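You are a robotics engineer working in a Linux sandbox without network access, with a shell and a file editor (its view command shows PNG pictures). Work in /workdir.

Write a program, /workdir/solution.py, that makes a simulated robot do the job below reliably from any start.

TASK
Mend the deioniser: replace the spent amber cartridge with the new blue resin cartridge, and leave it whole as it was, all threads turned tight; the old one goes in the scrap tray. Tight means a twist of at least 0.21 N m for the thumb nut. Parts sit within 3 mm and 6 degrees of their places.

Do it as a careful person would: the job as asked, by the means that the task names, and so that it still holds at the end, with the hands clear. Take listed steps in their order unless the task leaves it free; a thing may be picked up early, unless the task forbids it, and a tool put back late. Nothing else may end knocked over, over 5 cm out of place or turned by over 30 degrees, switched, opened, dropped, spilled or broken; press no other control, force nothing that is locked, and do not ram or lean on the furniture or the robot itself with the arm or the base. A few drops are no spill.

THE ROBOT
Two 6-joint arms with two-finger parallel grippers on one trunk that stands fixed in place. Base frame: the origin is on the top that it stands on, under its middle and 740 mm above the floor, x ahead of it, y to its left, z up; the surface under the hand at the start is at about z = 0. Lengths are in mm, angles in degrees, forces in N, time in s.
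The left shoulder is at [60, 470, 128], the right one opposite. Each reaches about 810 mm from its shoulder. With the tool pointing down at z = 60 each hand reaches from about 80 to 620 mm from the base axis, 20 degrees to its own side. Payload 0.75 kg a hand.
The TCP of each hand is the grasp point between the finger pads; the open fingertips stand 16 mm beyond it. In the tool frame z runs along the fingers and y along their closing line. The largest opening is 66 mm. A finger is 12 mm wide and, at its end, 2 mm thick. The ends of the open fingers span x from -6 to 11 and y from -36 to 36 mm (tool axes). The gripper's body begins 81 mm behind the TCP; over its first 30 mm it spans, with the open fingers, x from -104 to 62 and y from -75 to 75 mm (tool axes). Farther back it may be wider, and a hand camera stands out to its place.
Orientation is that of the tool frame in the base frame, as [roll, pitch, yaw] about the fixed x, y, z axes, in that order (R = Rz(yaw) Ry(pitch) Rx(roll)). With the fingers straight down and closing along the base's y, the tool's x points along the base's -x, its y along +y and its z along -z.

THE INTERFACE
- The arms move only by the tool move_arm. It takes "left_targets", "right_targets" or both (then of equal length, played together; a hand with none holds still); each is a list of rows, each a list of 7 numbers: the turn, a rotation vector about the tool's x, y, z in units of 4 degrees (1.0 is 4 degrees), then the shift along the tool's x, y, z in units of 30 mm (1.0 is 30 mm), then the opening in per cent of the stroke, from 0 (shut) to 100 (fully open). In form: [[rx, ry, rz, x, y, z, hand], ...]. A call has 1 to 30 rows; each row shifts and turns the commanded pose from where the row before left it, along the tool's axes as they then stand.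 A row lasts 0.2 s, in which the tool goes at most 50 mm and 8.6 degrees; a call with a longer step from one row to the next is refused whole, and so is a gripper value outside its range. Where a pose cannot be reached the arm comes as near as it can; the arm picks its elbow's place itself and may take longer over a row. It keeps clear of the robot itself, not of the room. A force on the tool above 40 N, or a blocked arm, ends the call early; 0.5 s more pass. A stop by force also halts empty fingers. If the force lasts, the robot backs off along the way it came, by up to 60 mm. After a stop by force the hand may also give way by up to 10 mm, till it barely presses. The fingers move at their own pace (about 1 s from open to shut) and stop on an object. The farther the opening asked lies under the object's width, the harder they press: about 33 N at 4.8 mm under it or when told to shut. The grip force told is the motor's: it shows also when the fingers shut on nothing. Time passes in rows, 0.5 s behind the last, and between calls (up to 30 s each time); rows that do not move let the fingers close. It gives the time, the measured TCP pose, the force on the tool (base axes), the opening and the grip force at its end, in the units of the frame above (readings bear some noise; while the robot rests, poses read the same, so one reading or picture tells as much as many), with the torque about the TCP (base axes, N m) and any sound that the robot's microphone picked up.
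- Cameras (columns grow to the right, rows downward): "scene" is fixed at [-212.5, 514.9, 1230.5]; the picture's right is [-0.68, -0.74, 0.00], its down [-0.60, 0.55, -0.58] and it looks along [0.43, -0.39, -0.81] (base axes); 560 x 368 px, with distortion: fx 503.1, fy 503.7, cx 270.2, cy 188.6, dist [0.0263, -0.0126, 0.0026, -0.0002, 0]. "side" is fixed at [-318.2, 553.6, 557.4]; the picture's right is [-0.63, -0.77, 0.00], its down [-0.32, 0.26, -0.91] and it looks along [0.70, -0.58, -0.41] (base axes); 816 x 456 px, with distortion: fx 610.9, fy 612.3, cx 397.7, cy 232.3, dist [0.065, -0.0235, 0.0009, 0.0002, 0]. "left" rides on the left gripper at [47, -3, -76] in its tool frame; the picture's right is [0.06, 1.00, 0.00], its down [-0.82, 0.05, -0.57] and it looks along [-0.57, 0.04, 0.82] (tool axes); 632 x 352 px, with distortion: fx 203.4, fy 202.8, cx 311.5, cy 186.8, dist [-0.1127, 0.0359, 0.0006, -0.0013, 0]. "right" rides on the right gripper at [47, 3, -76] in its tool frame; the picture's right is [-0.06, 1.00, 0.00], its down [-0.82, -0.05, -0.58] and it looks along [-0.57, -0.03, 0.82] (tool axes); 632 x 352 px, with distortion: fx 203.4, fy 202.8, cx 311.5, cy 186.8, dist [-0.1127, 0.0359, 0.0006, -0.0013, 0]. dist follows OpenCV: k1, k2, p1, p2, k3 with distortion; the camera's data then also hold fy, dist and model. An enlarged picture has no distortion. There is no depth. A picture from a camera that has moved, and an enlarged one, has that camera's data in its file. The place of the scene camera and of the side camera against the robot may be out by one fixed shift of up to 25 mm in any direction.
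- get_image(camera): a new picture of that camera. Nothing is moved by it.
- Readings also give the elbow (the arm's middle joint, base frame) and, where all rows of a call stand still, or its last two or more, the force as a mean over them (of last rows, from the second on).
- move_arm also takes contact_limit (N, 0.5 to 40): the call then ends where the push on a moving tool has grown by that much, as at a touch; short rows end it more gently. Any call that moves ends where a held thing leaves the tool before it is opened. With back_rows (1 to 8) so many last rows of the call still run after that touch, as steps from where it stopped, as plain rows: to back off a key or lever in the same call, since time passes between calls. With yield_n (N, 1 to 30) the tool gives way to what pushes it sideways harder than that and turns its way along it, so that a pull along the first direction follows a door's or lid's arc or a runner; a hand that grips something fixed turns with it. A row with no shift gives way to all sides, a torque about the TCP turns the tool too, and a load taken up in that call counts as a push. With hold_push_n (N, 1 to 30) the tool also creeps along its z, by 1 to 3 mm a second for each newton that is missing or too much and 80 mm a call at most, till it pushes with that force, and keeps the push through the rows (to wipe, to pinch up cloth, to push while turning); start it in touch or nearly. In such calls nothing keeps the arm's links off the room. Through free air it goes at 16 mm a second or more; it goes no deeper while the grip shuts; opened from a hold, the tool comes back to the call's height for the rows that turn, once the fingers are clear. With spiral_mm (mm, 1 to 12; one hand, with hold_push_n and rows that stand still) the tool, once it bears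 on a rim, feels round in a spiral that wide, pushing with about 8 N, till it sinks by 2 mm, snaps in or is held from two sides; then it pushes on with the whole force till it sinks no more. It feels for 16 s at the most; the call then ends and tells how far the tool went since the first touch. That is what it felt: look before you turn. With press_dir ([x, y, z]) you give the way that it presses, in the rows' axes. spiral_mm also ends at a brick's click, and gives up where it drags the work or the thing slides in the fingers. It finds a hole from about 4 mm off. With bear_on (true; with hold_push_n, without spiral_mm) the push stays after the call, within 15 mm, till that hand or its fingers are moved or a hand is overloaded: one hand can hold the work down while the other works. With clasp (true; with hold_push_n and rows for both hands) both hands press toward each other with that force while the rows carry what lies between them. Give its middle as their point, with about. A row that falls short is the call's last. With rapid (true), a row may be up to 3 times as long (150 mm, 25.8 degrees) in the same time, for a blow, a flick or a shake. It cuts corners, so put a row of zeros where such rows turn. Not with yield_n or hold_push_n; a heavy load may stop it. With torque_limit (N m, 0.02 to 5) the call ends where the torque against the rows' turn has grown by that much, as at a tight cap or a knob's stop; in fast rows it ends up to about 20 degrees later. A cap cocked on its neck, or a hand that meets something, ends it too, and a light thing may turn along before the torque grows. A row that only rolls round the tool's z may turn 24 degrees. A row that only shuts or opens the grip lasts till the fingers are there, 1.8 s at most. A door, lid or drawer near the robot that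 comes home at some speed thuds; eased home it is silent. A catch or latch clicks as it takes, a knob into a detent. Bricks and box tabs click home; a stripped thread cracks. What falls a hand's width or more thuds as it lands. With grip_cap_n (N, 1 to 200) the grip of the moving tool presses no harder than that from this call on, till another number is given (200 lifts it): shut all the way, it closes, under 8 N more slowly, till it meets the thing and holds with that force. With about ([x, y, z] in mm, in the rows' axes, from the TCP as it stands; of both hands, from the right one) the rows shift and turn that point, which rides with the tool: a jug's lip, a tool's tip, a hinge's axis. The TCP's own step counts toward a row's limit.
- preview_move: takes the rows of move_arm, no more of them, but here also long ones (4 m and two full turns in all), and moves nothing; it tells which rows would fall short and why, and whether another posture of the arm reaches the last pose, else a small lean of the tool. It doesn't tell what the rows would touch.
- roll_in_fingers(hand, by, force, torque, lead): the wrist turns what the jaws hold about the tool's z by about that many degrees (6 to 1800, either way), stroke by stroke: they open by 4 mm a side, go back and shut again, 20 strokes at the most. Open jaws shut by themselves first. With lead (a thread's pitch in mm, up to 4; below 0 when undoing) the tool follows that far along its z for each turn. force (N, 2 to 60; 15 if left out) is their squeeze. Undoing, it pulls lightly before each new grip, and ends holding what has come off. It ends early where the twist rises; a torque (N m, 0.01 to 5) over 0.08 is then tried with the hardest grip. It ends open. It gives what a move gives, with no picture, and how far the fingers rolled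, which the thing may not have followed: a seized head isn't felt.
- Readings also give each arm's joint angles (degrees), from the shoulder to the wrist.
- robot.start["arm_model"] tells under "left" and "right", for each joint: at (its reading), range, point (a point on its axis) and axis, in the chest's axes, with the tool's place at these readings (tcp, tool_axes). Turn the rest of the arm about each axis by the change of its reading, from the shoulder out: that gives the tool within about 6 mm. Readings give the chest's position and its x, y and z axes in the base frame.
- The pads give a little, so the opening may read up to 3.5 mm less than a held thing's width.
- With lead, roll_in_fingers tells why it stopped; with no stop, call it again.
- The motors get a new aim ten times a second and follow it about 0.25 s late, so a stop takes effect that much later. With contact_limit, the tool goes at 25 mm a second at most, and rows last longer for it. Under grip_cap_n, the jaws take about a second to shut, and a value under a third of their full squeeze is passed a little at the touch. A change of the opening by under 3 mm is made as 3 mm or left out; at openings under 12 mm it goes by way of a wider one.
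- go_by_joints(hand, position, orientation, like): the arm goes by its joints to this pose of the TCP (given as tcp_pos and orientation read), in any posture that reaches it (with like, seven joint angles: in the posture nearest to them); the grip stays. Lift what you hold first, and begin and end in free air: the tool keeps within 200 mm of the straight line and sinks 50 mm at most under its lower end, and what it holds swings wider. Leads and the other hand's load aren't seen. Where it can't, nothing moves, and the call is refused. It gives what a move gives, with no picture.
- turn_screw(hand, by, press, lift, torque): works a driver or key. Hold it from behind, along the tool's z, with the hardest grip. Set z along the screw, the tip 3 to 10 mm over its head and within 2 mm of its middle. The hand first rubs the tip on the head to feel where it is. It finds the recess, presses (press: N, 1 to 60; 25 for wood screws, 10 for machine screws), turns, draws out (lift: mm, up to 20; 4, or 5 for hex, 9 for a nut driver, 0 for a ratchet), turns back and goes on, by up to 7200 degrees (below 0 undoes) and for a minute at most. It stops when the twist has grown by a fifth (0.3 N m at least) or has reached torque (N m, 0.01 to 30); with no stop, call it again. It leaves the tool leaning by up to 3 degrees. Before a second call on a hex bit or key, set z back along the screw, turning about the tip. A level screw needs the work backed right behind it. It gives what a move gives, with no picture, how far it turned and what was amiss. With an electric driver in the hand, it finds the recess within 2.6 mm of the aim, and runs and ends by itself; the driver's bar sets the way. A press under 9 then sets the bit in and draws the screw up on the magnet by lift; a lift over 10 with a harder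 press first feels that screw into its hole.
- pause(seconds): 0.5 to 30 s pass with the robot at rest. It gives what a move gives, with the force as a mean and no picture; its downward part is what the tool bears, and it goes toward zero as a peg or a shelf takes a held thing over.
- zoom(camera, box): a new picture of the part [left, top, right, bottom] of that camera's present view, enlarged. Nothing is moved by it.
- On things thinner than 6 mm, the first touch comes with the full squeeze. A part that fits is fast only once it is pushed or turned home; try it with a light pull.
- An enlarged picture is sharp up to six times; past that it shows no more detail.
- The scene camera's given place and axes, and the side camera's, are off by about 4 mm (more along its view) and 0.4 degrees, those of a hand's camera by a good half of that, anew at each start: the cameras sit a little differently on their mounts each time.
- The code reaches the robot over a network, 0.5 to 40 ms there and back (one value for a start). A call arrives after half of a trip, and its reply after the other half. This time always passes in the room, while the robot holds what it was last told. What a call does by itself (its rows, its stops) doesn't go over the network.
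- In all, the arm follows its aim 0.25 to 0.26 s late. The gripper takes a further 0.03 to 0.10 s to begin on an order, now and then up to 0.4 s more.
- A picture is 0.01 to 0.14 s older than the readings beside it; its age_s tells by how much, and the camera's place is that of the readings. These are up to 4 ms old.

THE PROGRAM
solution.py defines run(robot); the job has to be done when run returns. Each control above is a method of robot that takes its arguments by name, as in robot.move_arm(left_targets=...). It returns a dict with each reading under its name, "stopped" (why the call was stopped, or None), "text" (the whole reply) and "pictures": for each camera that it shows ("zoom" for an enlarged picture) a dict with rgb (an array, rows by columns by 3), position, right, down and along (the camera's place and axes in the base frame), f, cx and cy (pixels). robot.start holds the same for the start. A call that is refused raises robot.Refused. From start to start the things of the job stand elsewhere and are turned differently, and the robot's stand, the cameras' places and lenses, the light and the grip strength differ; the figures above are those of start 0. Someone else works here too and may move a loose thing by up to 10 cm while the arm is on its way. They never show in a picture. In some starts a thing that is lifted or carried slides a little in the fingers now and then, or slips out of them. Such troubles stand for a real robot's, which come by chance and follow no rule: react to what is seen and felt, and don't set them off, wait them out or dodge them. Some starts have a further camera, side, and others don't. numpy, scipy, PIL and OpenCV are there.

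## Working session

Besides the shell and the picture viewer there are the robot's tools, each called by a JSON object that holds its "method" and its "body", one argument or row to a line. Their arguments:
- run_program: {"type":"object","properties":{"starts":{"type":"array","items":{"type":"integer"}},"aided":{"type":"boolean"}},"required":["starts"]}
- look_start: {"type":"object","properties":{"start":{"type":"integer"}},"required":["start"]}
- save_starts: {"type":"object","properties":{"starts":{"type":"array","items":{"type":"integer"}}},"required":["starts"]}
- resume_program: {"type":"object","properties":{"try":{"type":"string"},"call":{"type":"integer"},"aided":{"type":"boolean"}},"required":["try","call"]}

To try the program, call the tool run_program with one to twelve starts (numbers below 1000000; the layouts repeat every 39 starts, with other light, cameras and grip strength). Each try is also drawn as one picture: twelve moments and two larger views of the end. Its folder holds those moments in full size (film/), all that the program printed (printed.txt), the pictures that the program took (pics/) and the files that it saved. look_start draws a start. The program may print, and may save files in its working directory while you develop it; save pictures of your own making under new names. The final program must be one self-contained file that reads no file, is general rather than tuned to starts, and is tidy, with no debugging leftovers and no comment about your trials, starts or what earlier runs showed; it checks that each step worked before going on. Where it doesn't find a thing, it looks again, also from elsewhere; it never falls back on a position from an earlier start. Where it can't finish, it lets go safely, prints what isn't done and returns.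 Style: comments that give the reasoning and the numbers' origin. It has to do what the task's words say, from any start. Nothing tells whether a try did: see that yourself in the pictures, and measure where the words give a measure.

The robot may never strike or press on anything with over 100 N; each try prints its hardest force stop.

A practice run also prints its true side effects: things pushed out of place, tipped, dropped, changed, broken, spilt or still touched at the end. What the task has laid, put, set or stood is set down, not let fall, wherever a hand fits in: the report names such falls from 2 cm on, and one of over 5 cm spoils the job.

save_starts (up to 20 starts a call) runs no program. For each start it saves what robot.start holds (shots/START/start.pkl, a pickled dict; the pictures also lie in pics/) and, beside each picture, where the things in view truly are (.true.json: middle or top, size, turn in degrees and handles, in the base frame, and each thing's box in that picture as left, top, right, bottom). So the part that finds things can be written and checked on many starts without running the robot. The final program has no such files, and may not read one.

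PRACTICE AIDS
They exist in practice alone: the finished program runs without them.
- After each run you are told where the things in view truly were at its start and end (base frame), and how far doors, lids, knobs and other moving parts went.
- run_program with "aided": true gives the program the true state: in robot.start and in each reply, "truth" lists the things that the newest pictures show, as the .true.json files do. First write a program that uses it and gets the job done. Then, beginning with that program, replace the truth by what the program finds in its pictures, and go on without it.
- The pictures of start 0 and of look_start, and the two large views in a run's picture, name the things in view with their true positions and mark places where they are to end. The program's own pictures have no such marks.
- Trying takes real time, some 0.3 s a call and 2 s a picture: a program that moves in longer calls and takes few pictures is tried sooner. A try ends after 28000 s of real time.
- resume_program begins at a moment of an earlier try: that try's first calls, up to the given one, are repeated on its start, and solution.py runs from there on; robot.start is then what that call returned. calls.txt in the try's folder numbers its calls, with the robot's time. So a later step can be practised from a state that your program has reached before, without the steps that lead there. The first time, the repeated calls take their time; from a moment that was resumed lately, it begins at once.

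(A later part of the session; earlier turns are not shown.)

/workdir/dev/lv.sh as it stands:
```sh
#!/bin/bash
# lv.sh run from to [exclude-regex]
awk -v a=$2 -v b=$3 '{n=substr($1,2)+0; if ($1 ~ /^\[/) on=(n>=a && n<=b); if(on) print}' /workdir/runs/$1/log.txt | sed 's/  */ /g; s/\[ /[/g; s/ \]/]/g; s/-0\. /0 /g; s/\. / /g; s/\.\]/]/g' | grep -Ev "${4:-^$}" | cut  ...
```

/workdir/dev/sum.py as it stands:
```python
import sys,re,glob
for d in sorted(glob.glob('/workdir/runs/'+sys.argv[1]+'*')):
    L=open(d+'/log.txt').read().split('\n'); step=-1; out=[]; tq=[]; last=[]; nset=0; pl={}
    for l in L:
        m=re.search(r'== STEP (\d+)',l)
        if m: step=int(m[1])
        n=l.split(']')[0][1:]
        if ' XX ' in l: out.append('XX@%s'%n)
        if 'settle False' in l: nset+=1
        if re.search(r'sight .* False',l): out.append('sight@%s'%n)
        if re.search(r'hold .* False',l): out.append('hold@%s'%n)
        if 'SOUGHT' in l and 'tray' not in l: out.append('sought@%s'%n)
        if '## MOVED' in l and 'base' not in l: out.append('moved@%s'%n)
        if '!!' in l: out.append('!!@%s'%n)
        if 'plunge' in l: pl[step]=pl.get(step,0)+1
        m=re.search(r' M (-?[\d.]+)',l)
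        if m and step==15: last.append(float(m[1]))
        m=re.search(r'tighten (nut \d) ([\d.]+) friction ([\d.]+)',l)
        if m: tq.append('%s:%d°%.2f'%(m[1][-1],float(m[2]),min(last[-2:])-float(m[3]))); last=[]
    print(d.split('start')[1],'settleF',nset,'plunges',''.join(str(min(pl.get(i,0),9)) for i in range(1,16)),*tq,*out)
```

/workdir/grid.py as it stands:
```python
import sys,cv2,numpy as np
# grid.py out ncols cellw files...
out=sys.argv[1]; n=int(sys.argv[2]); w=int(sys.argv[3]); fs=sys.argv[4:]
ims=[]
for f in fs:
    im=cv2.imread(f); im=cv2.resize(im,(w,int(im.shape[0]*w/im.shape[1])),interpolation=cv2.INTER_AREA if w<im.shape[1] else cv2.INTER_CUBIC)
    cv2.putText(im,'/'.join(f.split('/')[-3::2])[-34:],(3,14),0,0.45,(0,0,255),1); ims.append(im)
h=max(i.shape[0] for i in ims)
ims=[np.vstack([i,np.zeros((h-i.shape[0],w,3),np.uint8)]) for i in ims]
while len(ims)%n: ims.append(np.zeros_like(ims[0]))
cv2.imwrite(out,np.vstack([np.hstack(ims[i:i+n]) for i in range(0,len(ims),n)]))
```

{"method": "run_program", "body": {
  "starts": [57,58,59,60,61,62,63,65,66,67,68,70],
  "aided": true
}}

```text
start 57: the program ran to its end; ended at 1005 s after 755 calls; force stops 0; side effects: none; picture: runs/064_start57/film.png
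truly, at the start (base frame, mm): deioniser base middle [285.0, 239.0, 67.0], turned -159.0 degrees; carbon cartridge middle [339.0, 259.0, 64.0], turned -159.0 degrees; blue resin cartridge middle [455.0, 438.0, 42.0], turned 41.0 degrees; fine filter cartridge middle [230.0, 219.0, 64.0], turned -159.0 degrees; deioniser head middle [285.0, 239.0, 105.0], turned -159.0 degrees; pressure sleeve middle [378.0, 274.0, 118.0], turned -159.0 degrees; pressure sleeve middle [191.0, 204.0, 118.0], turned -159.0 degrees; thumb nut middle [378.0, 274.0, 131.0], turned -159.0 degrees; thumb nut middle [191.0, 204.0, 131.0], turned -159.0 degrees; spent amber cartridge middle [285.0, 239.0, 64.0], turned -159.0 degrees; spent tray top [358.0, -38.0, 4.0], turned -86.0 degrees; sealing ring middle [265.0, -430.0, 16.0], turned -90.0 degrees; sonde body middle [390.0, -430.0, 38.0], turned -90.0 degrees; seal rest middle [265.0, -430.0, 7.0], turned -90.0 degrees; battery middle [298.0, -305.0, 30.0], turned -90.0 degrees; battery middle [252.0, -305.0, 30.0], turned -90.0 degrees
truly, at the end (base frame, mm): deioniser base middle [284.0, 241.0, 67.0], turned -160.0 degrees; carbon cartridge middle [338.0, 260.0, 64.0], turned -160.0 degrees; blue resin cartridge middle [284.0, 240.0, 64.0], turned -8.0 degrees; fine filter cartridge middle [230.0, 221.0, 64.0], turned -160.0 degrees; deioniser head middle [284.0, 241.0, 105.0], turned -160.0 degrees; pressure sleeve middle [377.0, 274.0, 118.0], turned -115.0 degrees; pressure sleeve middle [191.0, 206.0, 118.0], turned -159.0 degrees; thumb nut middle [378.0, 275.0, 131.0], turned -133.0 degrees; thumb nut middle [190.0, 207.0, 130.0], turned 5.0 degrees; spent amber cartridge middle [324.0, -27.0, 46.0], turned -177.0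 degrees; spent tray top [358.0, -39.0, 4.0], turned -86.0 degrees; sealing ring middle [265.0, -430.0, 16.0], turned -90.0 degrees; sonde body middle [390.0, -430.0, 38.0], turned -90.0 degrees; seal rest middle [265.0, -430.0, 7.0], turned -90.0 degrees; leaflet middle [565.0, 166.0, 133.0], turned -95.0 degrees; battery middle [298.0, -305.0, 30.0], turned -90.0 degrees
1@20 2@114 3@213 4@236 5@260 6@284 7@321 8@351 9@383 10@385 11@423 12@458 13@495 14@592 15@708 16@753 17@755 real 843 s cpu 51

start 58: the program ran to its end; ended at 922 s after 718 calls; force stops 0; side effects: none; picture: runs/064_start58/film.png
truly, at the start (base frame, mm): deioniser base middle [170.0, 250.0, 67.0], turned -68.0 degrees; carbon cartridge middle [149.0, 304.0, 64.0], turned -68.0 degrees; blue resin cartridge middle [328.0, 252.0, 42.0], turned -52.0 degrees; fine filter cartridge middle [191.0, 196.0, 64.0], turned -68.0 degrees; deioniser head middle [170.0, 250.0, 105.0], turned -68.0 degrees; pressure sleeve middle [133.0, 343.0, 118.0], turned -68.0 degrees; pressure sleeve middle [207.0, 157.0, 118.0], turned -68.0 degrees; thumb nut middle [133.0, 343.0, 131.0], turned -68.0 degrees; thumb nut middle [207.0, 157.0, 131.0], turned -68.0 degrees; spent amber cartridge middle [170.0, 250.0, 64.0], turned -68.0 degrees; spent tray top [243.0, 32.0, 4.0], turned -82.0 degrees; sonde body middle [340.0, -480.0, 38.0], turned -90.0 degrees; battery middle [248.0, -355.0, 30.0], turned -90.0 degrees; sealing ring middle [215.0, -480.0, 16.0], turned -90.0 degrees; battery middle [202.0, -355.0, 30.0], turned -90.0 degrees; seal rest middle [215.0, -480.0, 7.0], turned -90.0 degrees
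truly, at the end (base frame, mm): deioniser base middle [170.0, 250.0, 67.0], turned -68.0 degrees; carbon cartridge middle [148.0, 304.0, 64.0], turned -68.0 degrees; blue resin cartridge middle [170.0, 250.0, 64.0], turned -74.0 degrees; fine filter cartridge middle [191.0, 196.0, 64.0], turned -68.0 degrees; deioniser head middle [170.0, 250.0, 105.0], turned -68.0 degrees; pressure sleeve middle [133.0, 343.0, 118.0], turned -127.0 degrees; pressure sleeve middle [207.0, 157.0, 118.0], turned 8.0 degrees; thumb nut middle [133.0, 343.0, 131.0], turned -99.0 degrees; thumb nut middle [207.0, 157.0, 131.0], turned -46.0 degrees; spent amber cartridge middle [207.0, 37.0, 46.0], turned -82.0 degrees; spent tray top [243.0, 32.0, 4.0], turned -82.0 degrees; sonde body middle [340.0, -480.0, 38.0], turned -90.0 degrees; battery middle [248.0, -355.0, 30.0], turned -90.0 degrees; sealing ring middle [215.0, -480.0, 16.0], turned -90.0 degrees; scrap tray middle [243.0, 32.0, 12.0], turned -82.0 degrees; battery middle [202.0, -355.0, 30.0], turned -90.0 degrees
1@20 2@112 3@208 4@230 5@254 6@281 7@317 8@354 9@388 10@390 11@431 12@460 13@495 14@586 15@679 16@716 17@718 real 807 s cpu 44

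start 59: the program ran to its end; ended at 1101 s after 867 calls; force stops 0; side effects: none; picture: runs/064_start59/film.png
truly, at the start (base frame, mm): deioniser base middle [211.0, 190.0, 67.0], turned -63.0 degrees; carbon cartridge middle [185.0, 242.0, 64.0], turned -63.0 degrees; blue resin cartridge middle [386.0, 227.0, 42.0], turned 178.0 degrees; fine filter cartridge middle [238.0, 138.0, 64.0], turned -63.0 degrees; deioniser head middle [211.0, 190.0, 105.0], turned -63.0 degrees; pressure sleeve middle [257.0, 101.0, 118.0], turned -63.0 degrees; thumb nut middle [166.0, 279.0, 131.0], turned -63.0 degrees; thumb nut middle [257.0, 101.0, 131.0], turned -63.0 degrees; spent amber cartridge middle [211.0, 190.0, 64.0], turned -63.0 degrees; spent tray top [298.0, -50.0, 4.0], turned -104.0 degrees; sonde body middle [340.0, -480.0, 38.0], turned -90.0 degrees; sealing ring middle [215.0, -480.0, 16.0], turned -90.0 degrees; battery middle [248.0, -355.0, 30.0], turned -90.0 degrees; seal rest middle [215.0, -480.0, 7.0], turned -90.0 degrees; battery middle [202.0, -355.0, 30.0], turned -90.0 degrees; turbidity probe middle [265.0, -285.0, 37.0], turned -90.0 degrees
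truly, at the end (base frame, mm): deioniser base middle [211.0, 190.0, 67.0], turned -63.0 degrees; carbon cartridge middle [185.0, 241.0, 64.0], turned -63.0 degrees; blue resin cartridge middle [212.0, 190.0, 64.0], turned 164.0 degrees; fine filter cartridge middle [238.0, 138.0, 64.0], turned -63.0 degrees; deioniser head middle [211.0, 190.0, 105.0], turned -63.0 degrees; pressure sleeve middle [166.0, 279.0, 118.0], turned 86.0 degrees; pressure sleeve middle [257.0, 101.0, 118.0], turned 115.0 degrees; thumb nut middle [166.0, 279.0, 131.0], turned 66.0 degrees; thumb nut middle [257.0, 101.0, 131.0], turned 171.0 degrees; spent amber cartridge middle [265.0, -32.0, 46.0], turned -74.0 degrees; spent tray top [298.0, -50.0, 4.0], turned -104.0 degrees; sonde body middle [340.0, -480.0, 38.0], turned -90.0 degrees; sealing ring middle [215.0, -480.0, 16.0], turned -90.0 degrees; battery middle [248.0, -355.0, 30.0], turned -90.0 degrees; seal rest middle [215.0, -480.0, 7.0], turned -90.0 degrees; battery middle [202.0, -355.0, 30.0], turned -90.0 degrees
1@20 2@119 3@216 4@242 5@265 6@287 7@323 8@356 Trying to put in the blue cartridge: the blue sticks above its place.
Trying to put in the blue cartridge: the blue sticks above its place.
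9@498 10@500 11@536 12@568 13@599 14@690 15@788 16@865 17@867 real 938 s cpu 57

start 60: the program ran to its end; ended at 955 s after 742 calls; force stops 0; side effects: none; picture: runs/064_start60/film.png
truly, at the start (base frame, mm): deioniser base middle [210.0, 217.0, 67.0], turned -80.0 degrees; carbon cartridge middle [200.0, 274.0, 64.0], turned -80.0 degrees; blue resin cartridge middle [340.0, 143.0, 42.0], turned -128.0 degrees; fine filter cartridge middle [219.0, 160.0, 64.0], turned -80.0 degrees; deioniser head middle [210.0, 217.0, 105.0], turned -80.0 degrees; pressure sleeve middle [193.0, 316.0, 118.0], turned -80.0 degrees; pressure sleeve middle [226.0, 118.0, 118.0], turned -80.0 degrees; thumb nut middle [193.0, 316.0, 131.0], turned -80.0 degrees; thumb nut middle [226.0, 118.0, 131.0], turned -80.0 degrees; spent amber cartridge middle [210.0, 217.0, 64.0], turned -80.0 degrees; spent tray top [313.0, -76.0, 4.0], turned -60.0 degrees; sonde body middle [340.0, -480.0, 38.0], turned -90.0 degrees; sealing ring middle [215.0, -480.0, 16.0], turned -90.0 degrees; battery middle [248.0, -355.0, 30.0], turned -90.0 degrees; seal rest middle [215.0, -480.0, 7.0], turned -90.0 degrees; battery middle [202.0, -355.0, 30.0], turned -90.0 degrees
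truly, at the end (base frame, mm): deioniser base middle [210.0, 217.0, 67.0], turned -80.0 degrees; carbon cartridge middle [200.0, 274.0, 64.0], turned -80.0 degrees; blue resin cartridge middle [210.0, 217.0, 64.0], turned -133.0 degrees; fine filter cartridge middle [219.0, 160.0, 64.0], turned -80.0 degrees; deioniser head middle [209.0, 217.0, 105.0], turned -80.0 degrees; pressure sleeve middle [193.0, 316.0, 118.0], turned -171.0 degrees; pressure sleeve middle [227.0, 119.0, 117.0], turned -109.0 degrees; thumb nut middle [193.0, 316.0, 131.0], turned -77.0 degrees; thumb nut middle [226.0, 118.0, 130.0], turned -101.0 degrees; spent amber cartridge middle [343.0, -51.0, 46.0], turned -90.0 degrees; spent tray top [313.0, -76.0, 4.0], turned -60.0 degrees; sonde body middle [340.0, -480.0, 38.0], turned -90.0 degrees; sealing ring middle [215.0, -480.0, 16.0], turned -90.0 degrees; battery middle [248.0, -355.0, 30.0], turned -90.0 degrees; seal rest middle [215.0, -480.0, 7.0], turned -90.0 degrees; battery middle [202.0, -355.0, 30.0], turned -90.0 degrees
1@20 2@113 3@208 4@229 5@252 6@277 7@316 8@349 9@378 10@380 11@417 12@463 13@497 14@594 15@690 16@740 17@742 real 827 s cpu 45

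start 61: the program ran to its end; ended at 978 s after 743 calls; force stops 0; side effects: none; picture: runs/064_start61/film.png
truly, at the start (base frame, mm): deioniser base middle [206.0, 176.0, 67.0], turned -51.0 degrees; carbon cartridge middle [170.0, 221.0, 64.0], turned -51.0 degrees; blue resin cartridge middle [410.0, 335.0, 42.0], turned 95.0 degrees; fine filter cartridge middle [243.0, 131.0, 64.0], turned -51.0 degrees; deioniser head middle [206.0, 176.0, 105.0], turned -51.0 degrees; pressure sleeve middle [143.0, 253.0, 118.0], turned -51.0 degrees; pressure sleeve middle [270.0, 98.0, 118.0], turned -51.0 degrees; thumb nut middle [143.0, 253.0, 131.0], turned -51.0 degrees; thumb nut middle [270.0, 98.0, 131.0], turned -51.0 degrees; spent amber cartridge middle [206.0, 176.0, 64.0], turned -51.0 degrees; spent tray top [349.0, -44.0, 4.0], turned 79.0 degrees; sonde body middle [340.0, -480.0, 38.0], turned -90.0 degrees; sealing ring middle [215.0, -480.0, 16.0], turned -90.0 degrees; battery middle [248.0, -355.0, 30.0], turned -90.0 degrees; seal rest middle [215.0, -480.0, 7.0], turned -90.0 degrees; battery middle [202.0, -355.0, 30.0], turned -90.0 degrees
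truly, at the end (base frame, mm): deioniser base middle [206.0, 176.0, 67.0], turned -51.0 degrees; carbon cartridge middle [170.0, 220.0, 64.0], turned -51.0 degrees; blue resin cartridge middle [207.0, 175.0, 64.0], turned 90.0 degrees; fine filter cartridge middle [243.0, 131.0, 64.0], turned -51.0 degrees; deioniser head middle [207.0, 175.0, 105.0], turned -50.0 degrees; pressure sleeve middle [144.0, 252.0, 118.0], turned 175.0 degrees; pressure sleeve middle [270.0, 99.0, 118.0], turned 175.0 degrees; thumb nut middle [143.0, 253.0, 131.0], turned -104.0 degrees; thumb nut middle [270.0, 98.0, 130.0], turned -177.0 degrees; spent amber cartridge middle [316.0, -23.0, 46.0], turned -56.0 degrees; spent tray top [349.0, -44.0, 4.0], turned 79.0 degrees; sonde body middle [340.0, -480.0, 38.0], turned -90.0 degrees; sealing ring middle [215.0, -480.0, 16.0], turned -90.0 degrees; battery middle [248.0, -355.0, 30.0], turned -90.0 degrees; seal rest middle [215.0, -480.0, 7.0], turned -90.0 degrees; battery middle [202.0, -355.0, 30.0], turned -90.0 degrees
1@20 2@118 3@213 4@234 5@260 6@287 7@329 8@357 9@385 10@387 11@428 12@460 13@503 14@598 15@695 16@741 17@743 real 828 s cpu 44

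start 62: the program ran to its end; ended at 986 s after 767 calls; force stops 0; side effects: none; picture: runs/064_start62/film.png
truly, at the start (base frame, mm): deioniser base middle [150.0, 121.0, 67.0], turned -107.0 degrees; carbon cartridge middle [168.0, 176.0, 64.0], turned -107.0 degrees; blue resin cartridge middle [326.0, 278.0, 42.0], turned -9.0 degrees; fine filter cartridge middle [133.0, 65.0, 64.0], turned -107.0 degrees; deioniser head middle [150.0, 121.0, 105.0], turned -107.0 degrees; pressure sleeve middle [180.0, 216.0, 118.0], turned -107.0 degrees; pressure sleeve middle [120.0, 25.0, 118.0], turned -107.0 degrees; thumb nut middle [180.0, 216.0, 131.0], turned -107.0 degrees; thumb nut middle [120.0, 25.0, 131.0], turned -107.0 degrees; spent amber cartridge middle [150.0, 121.0, 64.0], turned -107.0 degrees; spent tray top [342.0, 64.0, 4.0], turned -155.0 degrees; sonde body middle [340.0, -480.0, 38.0], turned -90.0 degrees; sealing ring middle [215.0, -480.0, 16.0], turned -90.0 degrees; battery middle [248.0, -355.0, 30.0], turned -90.0 degrees; seal rest middle [215.0, -480.0, 7.0], turned -90.0 degrees; battery middle [202.0, -355.0, 30.0], turned -90.0 degrees
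truly, at the end (base frame, mm): deioniser base middle [150.0, 121.0, 67.0], turned -107.0 degrees; carbon cartridge middle [168.0, 176.0, 64.0], turned -107.0 degrees; blue resin cartridge middle [150.0, 121.0, 64.0], turned -36.0 degrees; fine filter cartridge middle [133.0, 65.0, 64.0], turned -107.0 degrees; deioniser head middle [150.0, 120.0, 105.0], turned -107.0 degrees; pressure sleeve middle [180.0, 216.0, 118.0], turned -62.0 degrees; pressure sleeve middle [121.0, 25.0, 117.0], turned -168.0 degrees; thumb nut middle [180.0, 216.0, 131.0], turned -32.0 degrees; thumb nut middle [120.0, 25.0, 130.0], turned 90.0 degrees; spent amber cartridge middle [316.0, 90.0, 46.0], turned -95.0 degrees; spent tray top [342.0, 64.0, 4.0], turned -155.0 degrees; sonde body middle [340.0, -480.0, 38.0], turned -90.0 degrees; scrap tray middle [342.0, 64.0, 12.0], turned -155.0 degrees; sealing ring middle [215.0, -480.0, 16.0], turned -90.0 degrees; battery middle [248.0, -355.0, 30.0], turned -90.0 degrees; seal rest middle [215.0, -480.0, 7.0], turned -90.0 degrees
1@20 2@119 3@215 4@236 5@257 6@283 7@320 8@354 9@388 10@390 11@448 12@479 13@516 14@615 15@719 16@765 17@767 real 842 s cpu 49

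start 63: the program ran to its end; ended at 975 s after 762 calls; force stops 0; side effects: none; picture: runs/064_start63/film.png
truly, at the start (base frame, mm): deioniser base middle [204.0, 273.0, 67.0], turned -88.0 degrees; carbon cartridge middle [202.0, 331.0, 64.0], turned -88.0 degrees; blue resin cartridge middle [329.0, 247.0, 42.0], turned 16.0 degrees; fine filter cartridge middle [206.0, 215.0, 64.0], turned -88.0 degrees; deioniser head middle [204.0, 273.0, 105.0], turned -88.0 degrees; pressure sleeve middle [201.0, 373.0, 118.0], turned -88.0 degrees; pressure sleeve middle [207.0, 173.0, 118.0], turned -88.0 degrees; thumb nut middle [201.0, 373.0, 131.0], turned -88.0 degrees; thumb nut middle [207.0, 173.0, 131.0], turned -88.0 degrees; spent amber cartridge middle [204.0, 273.0, 64.0], turned -88.0 degrees; spent tray top [189.0, 28.0, 4.0], turned 53.0 degrees; sonde body middle [340.0, -430.0, 38.0], turned -90.0 degrees; sealing ring middle [215.0, -430.0, 16.0], turned -90.0 degrees; seal rest middle [215.0, -430.0, 7.0], turned -90.0 degrees; battery middle [248.0, -305.0, 30.0], turned -90.0 degrees; leaflet middle [536.0, 159.0, 133.0], turned -90.0 degrees
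truly, at the end (base frame, mm): deioniser base middle [203.0, 273.0, 67.0], turned -88.0 degrees; carbon cartridge middle [201.0, 331.0, 64.0], turned -88.0 degrees; blue resin cartridge middle [203.0, 274.0, 64.0], turned 3.0 degrees; fine filter cartridge middle [205.0, 215.0, 64.0], turned -88.0 degrees; deioniser head middle [204.0, 273.0, 105.0], turned -88.0 degrees; pressure sleeve middle [200.0, 373.0, 118.0], turned -75.0 degrees; pressure sleeve middle [207.0, 174.0, 118.0], turned -73.0 degrees; thumb nut middle [200.0, 373.0, 131.0], turned -64.0 degrees; thumb nut middle [206.0, 174.0, 130.0], turned 84.0 degrees; spent amber cartridge middle [171.0, 59.0, 46.0], turned -110.0 degrees; spent tray top [189.0, 28.0, 4.0], turned 53.0 degrees; sonde body middle [340.0, -430.0, 38.0], turned -90.0 degrees; sealing ring middle [215.0, -430.0, 16.0], turned -90.0 degrees; scrap tray middle [189.0, 28.0, 12.0], turned 53.0 degrees; seal rest middle [215.0, -430.0, 7.0], turned -90.0 degrees; battery middle [248.0, -305.0, 30.0], turned -90.0 degrees
1@20 2@118 3@212 4@239 5@262 6@285 7@327 8@363 9@396 10@398 11@461 12@495 13@529 14@624 15@721 16@760 17@762 real 807 s cpu 44

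start 65: the program ran to its end; ended at 516 s after 394 calls; force stops 0; side effects: none; picture: runs/064_start65/film.png
truly, at the start (base frame, mm): deioniser base middle [214.0, 224.0, 67.0], turned -136.0 degrees; carbon cartridge middle [255.0, 264.0, 64.0], turned -136.0 degrees; blue resin cartridge middle [390.0, 232.0, 42.0], turned 31.0 degrees; fine filter cartridge middle [172.0, 183.0, 64.0], turned -136.0 degrees; deioniser head middle [214.0, 224.0, 105.0], turned -136.0 degrees; pressure sleeve middle [285.0, 294.0, 118.0], turned -136.0 degrees; pressure sleeve middle [142.0, 154.0, 118.0], turned -136.0 degrees; thumb nut middle [285.0, 294.0, 131.0], turned -136.0 degrees; thumb nut middle [142.0, 154.0, 131.0], turned -136.0 degrees; spent amber cartridge middle [214.0, 224.0, 64.0], turned -136.0 degrees; spent tray top [232.0, -65.0, 4.0], turned -86.0 degrees; sonde body middle [340.0, -480.0, 38.0], turned -90.0 degrees; sealing ring middle [215.0, -480.0, 16.0], turned -90.0 degrees; battery middle [248.0, -355.0, 30.0], turned -90.0 degrees; seal rest middle [215.0, -480.0, 7.0], turned -90.0 degrees; battery middle [202.0, -355.0, 30.0], turned -90.0 degrees
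truly, at the end (base frame, mm): deioniser base middle [214.0, 224.0, 67.0], turned -136.0 degrees; carbon cartridge middle [255.0, 264.0, 64.0], turned -136.0 degrees; cartridge seal middle [255.0, 264.0, 95.0], turned -136.0 degrees; blue resin cartridge middle [288.0, 169.0, 20.0], turned -68.0 degrees; cartridge seal middle [260.0, 157.0, 19.0], turned 112.0 degrees; fine filter cartridge middle [172.0, 184.0, 64.0], turned -136.0 degrees; cartridge seal middle [172.0, 184.0, 95.0], turned -136.0 degrees; deioniser head middle [215.0, 79.0, 8.0], turned -150.0 degrees; pressure sleeve middle [320.0, 436.0, 5.0], turned -104.0 degrees; pressure sleeve middle [84.0, 243.0, 5.0], turned 136.0 degrees; thumb nut middle [369.0, 376.0, 8.0], turned 159.0 degrees; thumb nut middle [29.0, 138.0, 8.0], turned -76.0 degrees; spent amber cartridge middle [194.0, -55.0, 46.0], turned -160.0 degrees; spent tray top [232.0, -65.0, 4.0], turned -86.0 degrees; sonde body middle [340.0, -480.0, 38.0], turned -90.0 degrees; sealing ring middle [215.0, -480.0, 16.0], turned -90.0 degrees
1@20 2@114 3@215 4@237 5@259 6@287 7@323 8@353 Trying to put in the blue cartridge: stopped in row 7 (left hand): the held thing left the tool; the commanded pose is now the measured one.
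Trying to put in the blue cartridge: there is no room for the hand at the blue.
Trying to put in the blue cartridge: there is no room for the hand at the blue.
Trying to put in the blue cartridge: there is no room for the hand at the blue.
Trying to put in the blue cartridge: there is no room for the hand at the blue.
Trying to put in the blue cartridge: there is no room for the hand at the blue.
FAILED put in the blue cartridge
real 437 s cpu 33

start 66: the program ran to its end; ended at 997 s after 764 calls; force stops 0; side effects: none; picture: runs/064_start66/film.png
truly, at the start (base frame, mm): deioniser base middle [354.0, 353.0, 67.0], turned -87.0 degrees; carbon cartridge middle [351.0, 411.0, 64.0], turned -87.0 degrees; blue resin cartridge middle [257.0, 314.0, 42.0], turned 50.0 degrees; fine filter cartridge middle [357.0, 295.0, 64.0], turned -87.0 degrees; deioniser head middle [354.0, 353.0, 105.0], turned -87.0 degrees; pressure sleeve middle [349.0, 453.0, 118.0], turned -87.0 degrees; pressure sleeve middle [359.0, 253.0, 118.0], turned -87.0 degrees; thumb nut middle [349.0, 453.0, 131.0], turned -87.0 degrees; thumb nut middle [359.0, 253.0, 131.0], turned -87.0 degrees; spent amber cartridge middle [354.0, 353.0, 64.0], turned -87.0 degrees; spent tray top [202.0, 70.0, 4.0], turned -143.0 degrees; sonde body middle [340.0, -480.0, 38.0], turned -90.0 degrees; battery middle [248.0, -355.0, 30.0], turned -90.0 degrees; sealing ring middle [215.0, -480.0, 16.0], turned -90.0 degrees; battery middle [202.0, -355.0, 30.0], turned -90.0 degrees; seal rest middle [215.0, -480.0, 7.0], turned -90.0 degrees
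truly, at the end (base frame, mm): deioniser base middle [354.0, 353.0, 67.0], turned -87.0 degrees; carbon cartridge middle [351.0, 411.0, 64.0], turned -87.0 degrees; blue resin cartridge middle [354.0, 353.0, 64.0], turned 71.0 degrees; fine filter cartridge middle [357.0, 295.0, 64.0], turned -87.0 degrees; deioniser head middle [354.0, 353.0, 105.0], turned -87.0 degrees; pressure sleeve middle [349.0, 453.0, 118.0], turned -102.0 degrees; pressure sleeve middle [360.0, 254.0, 118.0], turned -87.0 degrees; thumb nut middle [349.0, 453.0, 131.0], turned 168.0 degrees; thumb nut middle [359.0, 253.0, 130.0], turned 55.0 degrees; spent amber cartridge middle [190.0, 107.0, 46.0], turned -143.0 degrees; spent tray top [202.0, 70.0, 4.0], turned -143.0 degrees; sonde body middle [340.0, -480.0, 38.0], turned -90.0 degrees; battery middle [248.0, -355.0, 30.0], turned -90.0 degrees; sealing ring middle [215.0, -480.0, 16.0], turned -90.0 degrees; leaflet middle [540.0, 142.0, 133.0], turned -84.0 degrees; battery middle [202.0, -355.0, 30.0], turned -90.0 degrees
1@20 2@117 3@211 4@233 5@258 6@284 7@320 8@347 9@377 10@379 11@417 12@451 13@485 14@580 Trying to screw on the nut 2: stopped in row 19 (left hand): the held thing left the tool; the commanded pose is now the measured one.
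15@707 16@762 17@764 real 851 s cpu 49

start 67: the program ran to its end; ended at 1068 s after 842 calls; force stops 0; side effects: none; picture: runs/064_start67/film.png
truly, at the start (base frame, mm): deioniser base middle [236.0, 199.0, 67.0], turned -44.0 degrees; carbon cartridge middle [194.0, 239.0, 64.0], turned -44.0 degrees; blue resin cartridge middle [301.0, 425.0, 42.0], turned 121.0 degrees; fine filter cartridge middle [278.0, 159.0, 64.0], turned -44.0 degrees; deioniser head middle [236.0, 199.0, 105.0], turned -44.0 degrees; pressure sleeve middle [164.0, 268.0, 118.0], turned -44.0 degrees; pressure sleeve middle [308.0, 130.0, 118.0], turned -44.0 degrees; thumb nut middle [164.0, 268.0, 131.0], turned -44.0 degrees; thumb nut middle [308.0, 130.0, 131.0], turned -44.0 degrees; spent amber cartridge middle [236.0, 199.0, 64.0], turned -44.0 degrees; spent tray top [326.0, -80.0, 4.0], turned -21.0 degrees; sonde body middle [340.0, -480.0, 38.0], turned -90.0 degrees; sealing ring middle [215.0, -480.0, 16.0], turned -90.0 degrees; battery middle [248.0, -355.0, 30.0], turned -90.0 degrees; seal rest middle [215.0, -480.0, 7.0], turned -90.0 degrees; battery middle [202.0, -355.0, 30.0], turned -90.0 degrees
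truly, at the end (base frame, mm): deioniser base middle [236.0, 199.0, 67.0], turned -44.0 degrees; carbon cartridge middle [194.0, 239.0, 64.0], turned -44.0 degrees; blue resin cartridge middle [235.0, 200.0, 64.0], turned 62.0 degrees; fine filter cartridge middle [278.0, 159.0, 64.0], turned -44.0 degrees; deioniser head middle [236.0, 199.0, 105.0], turned -44.0 degrees; pressure sleeve middle [164.0, 268.0, 118.0], turned -73.0 degrees; pressure sleeve middle [308.0, 131.0, 118.0], turned -149.0 degrees; thumb nut middle [164.0, 268.0, 131.0], turned -126.0 degrees; thumb nut middle [308.0, 130.0, 130.0], turned -136.0 degrees; spent amber cartridge middle [330.0, -41.0, 46.0], turned -49.0 degrees; spent tray top [326.0, -80.0, 4.0], turned -21.0 degrees; sonde body middle [340.0, -480.0, 38.0], turned -90.0 degrees; sealing ring middle [215.0, -480.0, 16.0], turned -90.0 degrees; battery middle [248.0, -355.0, 30.0], turned -90.0 degrees; leaflet middle [520.0, 114.0, 133.0], turned -86.0 degrees; seal rest middle [215.0, -480.0, 7.0], turned -90.0 degrees
1@20 2@120 3@217 4@239 Trying to take off the sleeve 2: stopped in row 6 (left hand): the held thing left the tool; the commanded pose is now the measured one.
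5@285 6@312 7@355 8@392 9@428 10@430 11@475 12@544 13@578 14@670 15@778 16@840 17@842 real 860 s cpu 52

start 68: the program ran to its end; ended at 950 s after 740 calls; force stops 0; side effects: none; picture: runs/064_start68/film.png
truly, at the start (base frame, mm): deioniser base middle [170.0, 152.0, 67.0], turned -112.0 degrees; carbon cartridge middle [191.0, 206.0, 64.0], turned -112.0 degrees; blue resin cartridge middle [331.0, 158.0, 42.0], turned 138.0 degrees; fine filter cartridge middle [148.0, 98.0, 64.0], turned -112.0 degrees; deioniser head middle [170.0, 152.0, 105.0], turned -112.0 degrees; pressure sleeve middle [206.0, 245.0, 118.0], turned -112.0 degrees; pressure sleeve middle [133.0, 59.0, 118.0], turned -112.0 degrees; thumb nut middle [206.0, 245.0, 131.0], turned -112.0 degrees; thumb nut middle [133.0, 59.0, 131.0], turned -112.0 degrees; spent amber cartridge middle [170.0, 152.0, 64.0], turned -112.0 degrees; spent tray top [366.0, 31.0, 4.0], turned 124.0 degrees; sonde body middle [340.0, -480.0, 38.0], turned -90.0 degrees; sealing ring middle [215.0, -480.0, 16.0], turned -90.0 degrees; battery middle [248.0, -355.0, 30.0], turned -90.0 degrees; seal rest middle [215.0, -480.0, 7.0], turned -90.0 degrees; battery middle [202.0, -355.0, 30.0], turned -90.0 degrees
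truly, at the end (base frame, mm): deioniser base middle [168.0, 153.0, 67.0], turned -111.0 degrees; carbon cartridge middle [189.0, 207.0, 64.0], turned -111.0 degrees; blue resin cartridge middle [168.0, 153.0, 64.0], turned 102.0 degrees; fine filter cartridge middle [147.0, 99.0, 64.0], turned -111.0 degrees; deioniser head middle [168.0, 152.0, 105.0], turned -111.0 degrees; pressure sleeve middle [203.0, 246.0, 118.0], turned -140.0 degrees; pressure sleeve middle [133.0, 59.0, 118.0], turned -141.0 degrees; thumb nut middle [204.0, 246.0, 131.0], turned -161.0 degrees; thumb nut middle [133.0, 59.0, 130.0], turned -58.0 degrees; spent amber cartridge middle [351.0, 36.0, 46.0], turned -101.0 degrees; spent tray top [366.0, 31.0, 4.0], turned 124.0 degrees; sonde body middle [340.0, -480.0, 38.0], turned -90.0 degrees; sealing ring middle [215.0, -480.0, 16.0], turned -90.0 degrees; battery middle [248.0, -355.0, 30.0], turned -90.0 degrees; seal rest middle [215.0, -480.0, 7.0], turned -90.0 degrees; battery middle [202.0, -355.0, 30.0], turned -90.0 degrees
1@20 2@116 3@217 4@239 5@263 6@289 7@335 8@367 9@403 10@405 11@444 12@477 13@509 14@604 15@698 16@738 17@740 real 806 s cpu 50

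start 70: the program ran to its end; ended at 988 s after 756 calls; force stops 0; side effects: none; picture: runs/064_start70/film.png
truly, at the start (base frame, mm): deioniser base middle [311.0, 345.0, 67.0], turned -101.0 degrees; carbon cartridge middle [322.0, 402.0, 64.0], turned -101.0 degrees; blue resin cartridge middle [431.0, 122.0, 42.0], turned -146.0 degrees; fine filter cartridge middle [301.0, 288.0, 64.0], turned -101.0 degrees; deioniser head middle [311.0, 345.0, 105.0], turned -101.0 degrees; pressure sleeve middle [330.0, 444.0, 118.0], turned -101.0 degrees; pressure sleeve middle [293.0, 247.0, 118.0], turned -101.0 degrees; thumb nut middle [330.0, 444.0, 131.0], turned -101.0 degrees; thumb nut middle [293.0, 247.0, 131.0], turned -101.0 degrees; spent amber cartridge middle [311.0, 345.0, 64.0], turned -101.0 degrees; spent tray top [323.0, 35.0, 4.0], turned -14.0 degrees; sealing ring middle [265.0, -480.0, 16.0], turned -90.0 degrees; battery middle [298.0, -355.0, 30.0], turned -90.0 degrees; sonde body middle [390.0, -480.0, 38.0], turned -90.0 degrees; battery middle [252.0, -355.0, 30.0], turned -90.0 degrees; seal rest middle [265.0, -480.0, 7.0], turned -90.0 degrees
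truly, at the end (base frame, mm): deioniser base middle [311.0, 345.0, 67.0], turned -101.0 degrees; carbon cartridge middle [322.0, 402.0, 64.0], turned -101.0 degrees; blue resin cartridge middle [311.0, 345.0, 64.0], turned -141.0 degrees; fine filter cartridge middle [301.0, 288.0, 64.0], turned -101.0 degrees; deioniser head middle [311.0, 345.0, 105.0], turned -101.0 degrees; pressure sleeve middle [330.0, 443.0, 118.0], turned 123.0 degrees; pressure sleeve middle [294.0, 247.0, 118.0], turned -100.0 degrees; thumb nut middle [330.0, 444.0, 131.0], turned 145.0 degrees; thumb nut middle [293.0, 247.0, 130.0], turned -40.0 degrees; spent amber cartridge middle [323.0, 74.0, 46.0], turned -134.0 degrees; spent tray top [323.0, 35.0, 4.0], turned -14.0 degrees; sealing ring middle [265.0, -480.0, 16.0], turned -90.0 degrees; battery middle [298.0, -355.0, 30.0], turned -90.0 degrees; sonde body middle [390.0, -480.0, 38.0], turned -90.0 degrees; battery middle [252.0, -355.0, 30.0], turned -90.0 degrees; seal rest middle [265.0, -480.0, 7.0], turned -90.0 degrees
1@20 2@117 3@214 4@241 5@263 6@287 7@329 8@358 9@385 10@387 11@426 12@461 13@499 14@599 15@695 16@754 17@756 real 836 s cpu 49
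```

```bash
cd /workdir && python dev/sum.py 064 | cut -c1-200
```

```text
57 settleF 0 plunges 332223230333242 2:121°0.28 1:15°0.31
58 settleF 0 plunges 332223330333222 2:95°0.27 1:20°-0.06
59 settleF 1 plunges 332223290333223 2:84°0.18 1:262°0.28 2:5°0.36 XX@414 XX@455
60 settleF 1 plunges 332223230333222 2:121°0.29 1:13°0.27 sought@427
61 settleF 1 plunges 332223230333222 2:127°0.27 1:24°0.29
62 settleF 3 plunges 332223230433222 2:119°0.30 1:23°0.34
63 settleF 2 plunges 332223330533222 2:96°0.28 1:17°0.26
65 settleF 0 plunges 332223210000000 !!@366 XX@366 sought@377 XX@377 XX@381 XX@385 XX@389 XX@393
66 settleF 0 plunges 332223230333233 2:119°0.27 1:13°0.30 !!@598 XX@598 sought@609
67 settleF 3 plunges 332323330373223 2:104°0.27 1:9°0.28 !!@252 XX@252 sought@262 sought@680
68 settleF 2 plunges 332223230333222 2:113°0.28 1:16°0.21
70 settleF 1 plunges 332223230333223 2:120°0.29 1:21°0.32
```

```bash
cd /workdir && dev/lv.sh 064_start58 700 716 "ex |sight" ; echo; dev/lv.sh 064_start68 722 738 "ex |sight"; echo; dev/lv.sh 064_start59 788 862 "ex |sight|travel|settle" | cut -c1-90; echo;  dev/lv.sh 064_start59 366 460 "sight" | head -50 | cut -c1-130
```

```text
[701] tighten nut 2 95.27272727272727 friction 0.100
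[702] travel [129.6 347.7 186.7] roll 127 r 140 err [0.5 2 1.1 0 -0.1 0.1]
[706] settle True 0 [-0.3 -0.2 -0.4] [-0.2 0 -0.3] 
[708] plunge 17.5 of 16.6 n2 Fz -0.8 z 143.8
[710] grip 0 200 w 28.7 33.2 dev [-99.7 1.2 144]
[712] roll 5 q7 120.9 M 0.04 F [-1.4 -0.9 0.3] dev [-99.6 1.3 144.1] 
[713] roll 15 q7 106.5 M 0.46 F [-0.9 0.4 0.1] dev [-99.5 1.3 144] 
[716] tighten nut 1 20.454545454545453 friction 0.100
[716] == STEP 16 inspect

[723] tighten nut 2 113.27272727272727 friction 0.090
[724] travel [203 243.3 186.8] roll 141 r 268 err [0.5 0.8 -0.4 -0.1 0 0.3]
[728] settle True 0 [0.5 0.2 -0.3] [0.4 -0.1 -0.2] 
[729] plunge 17.2 of 17.3 n1 Fz 0.2 z 144.9
[731] grip 0 200 w 28.7 33.1 dev [-100.1 0.7 144.7]
[733] roll 5 q7 141.0 M 0.40 F [-3.7 3 0.6] dev [-100.1 0.7 144.6] 
[734] roll 4 q7 136.8 M 0.30 F [-2 1.6 -0.3] dev [-100.2 0.7 144.6] 
[735] roll 7 q7 130.4 M 0.52 F [-1.2 0.6 -0.1] dev [-100.1 0.7 144.6] 
[738] tighten nut 1 16.727272727272727 friction 0.090
[738] == STEP 16 inspect

[788] seated nut 2 True [0.1 0 0.5 -0.4 -0.1 0]
[788] == STEP 15 tighten_both
[796] plunge 18.2 of 16.7 n2 Fz -0.5 z 143.5
[798] grip 0 200 w 29.0 33.0 dev [99.8 0 143.4]
[800] roll 5 q7 128.0 M 0.11 F [0.8 -1.8 1.3] dev [99.8 -0.1 143.3] 
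[801] roll 15 q7 113.1 M 0.10 F [-1 0.7 0.3] dev [99.8 -0.1 143.3] 
[802] roll 15 q7 97.9 M 0.13 F [-1.8 0.4 0.5] dev [99.7 -0.2 143.2] 
[803] roll 15 q7 83.2 M 0.21 F [-2.2 1.4 -0.4] dev [99.8 -0.3 143.3] 
[804] roll 15 q7 68.6 M 0.44 F [-0.8 0.8 0.4] dev [99.8 -0.2 143.2] 
[805] roll 4 q7 64.3 M 0.33 F [-0.6 -0.4 -0.5] dev [99.8 -0.1 143.3] 
[806] roll 4 q7 59.7 M 0.27 F [0.8 -0.4 0.2] dev [99.9 -0.1 143.3] 
[807] roll 9 q7 49.7 M 0.47 F [-0.3 -1 0.7] dev [100.2 0.2 143.2] 
[810] tighten nut 2 84.0 friction 0.090
[817] plunge 16.9 of 16.2 n2 Fz -0.1 z 144.4
[819] grip 0 200 w 29.0 33.2 dev [-100.1 0 144.3]
[821] roll 5 q7 128.3 M 0.14 F [-2.2 3.5 0] dev [-100.1 0 144.2] 
[822] roll 15 q7 113.8 M 0.11 F [-4 3.4 0.7] dev [-100.1 -0.1 144.2] 
[823] roll 15 q7 98.9 M 0.15 F [-2.3 3.8 0] dev [-100 -0.2 144.1] 
[824] roll 15 q7 83.2 M 0.12 F [-3.5 4.2 -0.1] dev [-100.1 -0.3 144.1] 
[825] roll 15 q7 68.7 M 0.16 F [-2.6 4.4 2.7] dev [-100.1 -0.3 144] 
[826] roll 15 q7 53.7 M 0.18 F [-2.1 3.3 0.3] dev [-100 -0.5 144.2] 
[827] roll 15 q7 38.6 M 0.21 F [-2.3 3.3 5.4] dev [-100.1 -0.6 144.1] 
[828] roll 15 q7 23.2 M 0.22 F [-2.2 1.8 2.1] dev [-100.2 -0.6 144.1] 
[829] roll 14 q7 9.0 M 0.26 F [-2.2 0.8 1.8] dev [-100.2 -0.5 144] 
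[830] roll 10 q7 -2.0 M 0.22 F [-1.2 2.9 2.6] dev [-100.2 -0.6 144] 
[831] roll 14 q7 -16.2 M 0.22 F [-1.8 2.9 -0.7] dev [-100.4 -0.6 144] 
[832] roll 14 q7 -30.9 M 0.25 F [-1.6 3.6 3] dev [-100.5 -0.5 143.8] 
[833] roll 11 q7 -42.9 M 0.27 F [-3 4.6 3.8] dev [-100.6 -0.5 143.7] 
[834] roll 9 q7 -52.6 M 0.30 F [-3.5 5.2 1.4] dev [-100.6 -0.4 143.7] 
[835] roll 7 q7 -59.7 M 0.29 F [-1.9 3.5 2.3] dev [-100.7 -0.5 143.7] 
[836] roll 8 q7 -67.9 M 0.30 F [-0.4 1.5 3] dev [-100.7 -0.5 143.6] 
[837] roll 7 q7 -75.2 M 0.29 F [-0.9 2.5 3] dev [-100.8 -0.4 143.6] 
[838] roll 8 q7 -83.1 M 0.30 F [-0.8 2.7 3.6] dev [-100.8 -0.4 143.6] 
[839] roll 7 q7 -90.6 M 0.31 F [-1.2 2.2 3.9] dev [-100.8 -0.4 143.5] 
[840] roll 6 q7 -96.9 M 0.34 F [-1.6 2.6 4.4] dev [-100.8 -0.3 143.5] 
[841] roll 4 q7 -100.8 M 0.36 F [-1.3 5.2 -0.8] dev [-100.8 -0.3 143.5] 
[842] roll 4 q7 -105.2 M 0.31 F [-1.3 1.5 4.6] dev [-100.9 -0.2 143.5] 
[843] roll 6 q7 -111.4 M 0.34 F [-1.3 3.5 3.9] dev [-100.8 -0.2 143.5] 
[844] roll 4 q7 -115.5 M 0.34 F [-2.7 3.4 1.8] dev [-100.9 -0.2 143.4] 
[845] roll 4 q7 -119.4 M 0.33 F [-1.9 1.8 3.7] dev [-100.9 -0.3 143.3] 
[846] roll 4 q7 -123.7 M 0.37 F [-1 0.8 0] dev [-100.9 -0.2 143.3] 
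[847] roll 4 q7 -127.8 M 0.39 F [-1.3 1.2 0.9] dev [-100.9 -0.2 143.3] 
[850] tighten nut 1 262.2727272727273 friction 0.090
[858] plunge 17.7 of 17.0 n1 Fz -1.5 z 144.0
[860] grip 0 200 w 28.6 33.2 dev [100.2 -0.6 145.3]
[862] roll 5 q7 128.6 M 0.45 F [-0.6 -2 -0.4] dev [101.2 -1.3 145.4] 

[366] plunge 30.9 of 30.4 n3 Fz 1.8 z 61.7
[368] grip 0 25 w 38.9 21.9 dev [49.5 172.1 61.8]
[370] ex blue [0.8 0.6 0.1 0.1 0 -0] sc 0.89/332 L0.86 
[372] ex blue [-0.1 -0.1 0.8 0 -0.1 -0] sc 0.89/334 L0.86 
[372] hold blue [2.6 0.9 60.7] [-0.4 -0.1] True
[373] travel [199.2 181.6 108.7] roll 0 r 320 err [1 -0.3 2.3 -0.5 0.1 0.2]
[375] ex blue [0.3 0 3.3 -0.8 -0.7 -0] sc 0.82/444 L0.79 of 8 first 0.41 total [0.8 -0.6 -13.7]
[375] hold blue [1.8 1.4 74.4] [0.6 -0.4] True
[380] settle True 4 [-0.1 -0.1 0.9] [0.2 0 0.6] terr [0.9 -13.4 -4.4]
[384] plunge 8.3 of 11.0 n4 Fz 8.0 z 102.1
[386] plunge 0.2 of 9.7 n2 Fz 10.2 z 102.0
[386] press_home 5.6
[388] travel [199.3 181.2 122.4] roll 0 r 320 err [-1.2 -0.2 0.1 0 0.1 0]
[390] ex blue [0.1 0 0.6 0 0 0] sc 0.79/403 L0.73 
[390] hold blue [1.7 1.5 73.9] [0.6 -0.4] True
[392] settle True 1 [-0.3 -0.4 -0.3] [-0.2 -0.1 0.3] terr [1.3 -14.1 -5.6]
[396] plunge 8.9 of 12.1 n4 Fz 7.5 z 102.1
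[398] plunge -0.0 of 10.2 n1 Fz 8.9 z 102.1
[398] press_home 6.2
[400] travel [199.2 181.2 121.9] roll 0 r 320 err [-2.7 -1.2 1.2 0.1 -0.2 -0.6]
[402] ex blue [-0.2 -0.1 -0.7 0.2 0 -0] sc 0.81/419 L0.76 
[402] hold blue [1.8 1.4 74.6] [0.4 -0.5] True
[406] settle True 3 [0.7 0.2 0.4] [0 0 0.2] terr [0.5 -13.5 -4.9]
[411] plunge 8.9 of 11.5 n5 Fz 10.4 z 102.2
[413] plunge -0.0 of 9.6 n2 Fz 11.1 z 102.2
[413] press_home 5.6
[414] XX g put_on <run_path>.Trouble: the blue sticks above its place
[415] TRUTH deioniser [211 190 67] y-63 t0| carbon ca [185 242 64] y-63 t0| cartridge [185 242 95] y-63 t0| blue resi [211 189 77]
[417] grip 0 None w 39.1 22.4 dev [2.4 -1.5 114.3]
[419] travel [199.3 181.4 122.6] roll 0 r 320 err [0.7 -0.1 -1.2 0.1 -0.1 -0.2]
[421] ex blue [0.3 0.1 0.2 0.4 0.3 -0] sc 0.84/428 L0.81 
[421] hold blue [2.1 1.5 74.4] [-0.1 -0.4] True
[423] settle True 1 [0.2 -0.5 0.5] [-0.1 -0.2 -0] terr [1.2 -13.6 -4.9]
[427] plunge 8.8 of 11.4 n4 Fz 7.4 z 102.0
[428] plunge -0.0 of 9.6 n1 Fz 8.9 z 102.0
[428] press_home 5.6
[430] travel [198.8 181.6 122.4] roll 0 r 319 err [-0.3 0.2 2 -0.2 0 -0.1]
[432] ex blue [0 -0.1 -1.6 0.5 0.2 -0] sc 0.85/442 L0.82 
[432] hold blue [2.5 1.5 76] [-0.6 -0.5] True
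[433] settle True 0 [0.1 0.4 -0.5] [-0.1 0.1 0.1] terr [1.3 -13.6 -2.9]
[439] plunge 11.3 of 12.4 n6 Fz 7.1 z 102.1
[440] plunge -0.0 of 8.1 n1 Fz 9.5 z 102.1
[440] press_home 4.1
[442] travel [198.8 181.9 124] roll 0 r 319 err [0.2 0.2 0.9 -0.1 0 0.2]
[444] ex blue [-0.1 -0.1 0.7 -0.1 0.1 0] sc 0.86/440 L0.83 
[444] hold blue [2.4 1.3 75.3] [-0.6 -0.4] True
[446] settle True 1 [-0.5 -0.6 -0.3] [0.1 0.2 -0] terr [0.4 -13.5 -3.7]
[452] plunge 10.4 of 12.1 n6 Fz 8.0 z 102.0
[454] plunge 0.1 of 8.7 n2 Fz 11.0 z 102.0
[454] press_home 4.6
```

```bash
cd /workdir && dev/lv.sh 064_start65 360 378 | cut -c1-140; python grid.py v/g.png 2 632 $(ls runs/064_start65/pics/*left.png | tail -2)
```

```text
[361] grip 0 25 w 39.0 22.8 dev [-128.4 117.6 62.1]
[363] ex blue [0 -0.1 -0.1 -0.2 -0.1 -0] sc 0.77/292 L0.66 
[365] ex blue [-0.1 0 0.3 0 0 -0] sc 0.83/321 L0.73 
[365] hold blue [4.9 0.3 61.8] [-1 -0.5] True
[366] !! stopped in row 7 (left hand): the held thing left the tool; the commanded pose is now the measured one ['stopped in row 7 (left han
[366] XX g put_on fit_over g travel follow_ follow g send <run_path>.Trouble: stopped in row 7 (left hand): the held thing left the tool; th
[367] TRUTH deioniser [214 224 67] y-136 t0| carbon ca [255 264 64] y-136 t0| cartridge [255 264 95] y-136 t0| blue resi [288 169 20] y-68 t
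[369] grip 0 None w 0.0 17.9 dev [-64.1 56.6 180.7]
[372] travel [253.8 272 222] roll 0 r 276 err [0.2 1.3 3.2 -0.5 -1.1 -0.1]
[374] search blue [(array([324.8, 179.9]), -159), (array([324.9, 179]), -160)]
[375] travel [272.9 182.5 149.9] roll 0 r 357 err [0.7 -1.3 1.8 -0.3 -0.9 -1.1]
[377] search blue [(array([259 , 154.3]), 21), (array([259.1, 154.2]), 22)]
[377] SOUGHT blue [259 154.3 20] False
[377] XX g put_on pick lift approach <run_path>.Trouble: there is no room for the hand at the blue
[378] TRUTH deioniser [214 224 67] y-136 t0| carbon ca [255 264 64] y-136 t0| cartridge [255 264 95] y-136 t0| blue resi [288 169 20] y-68 t
```

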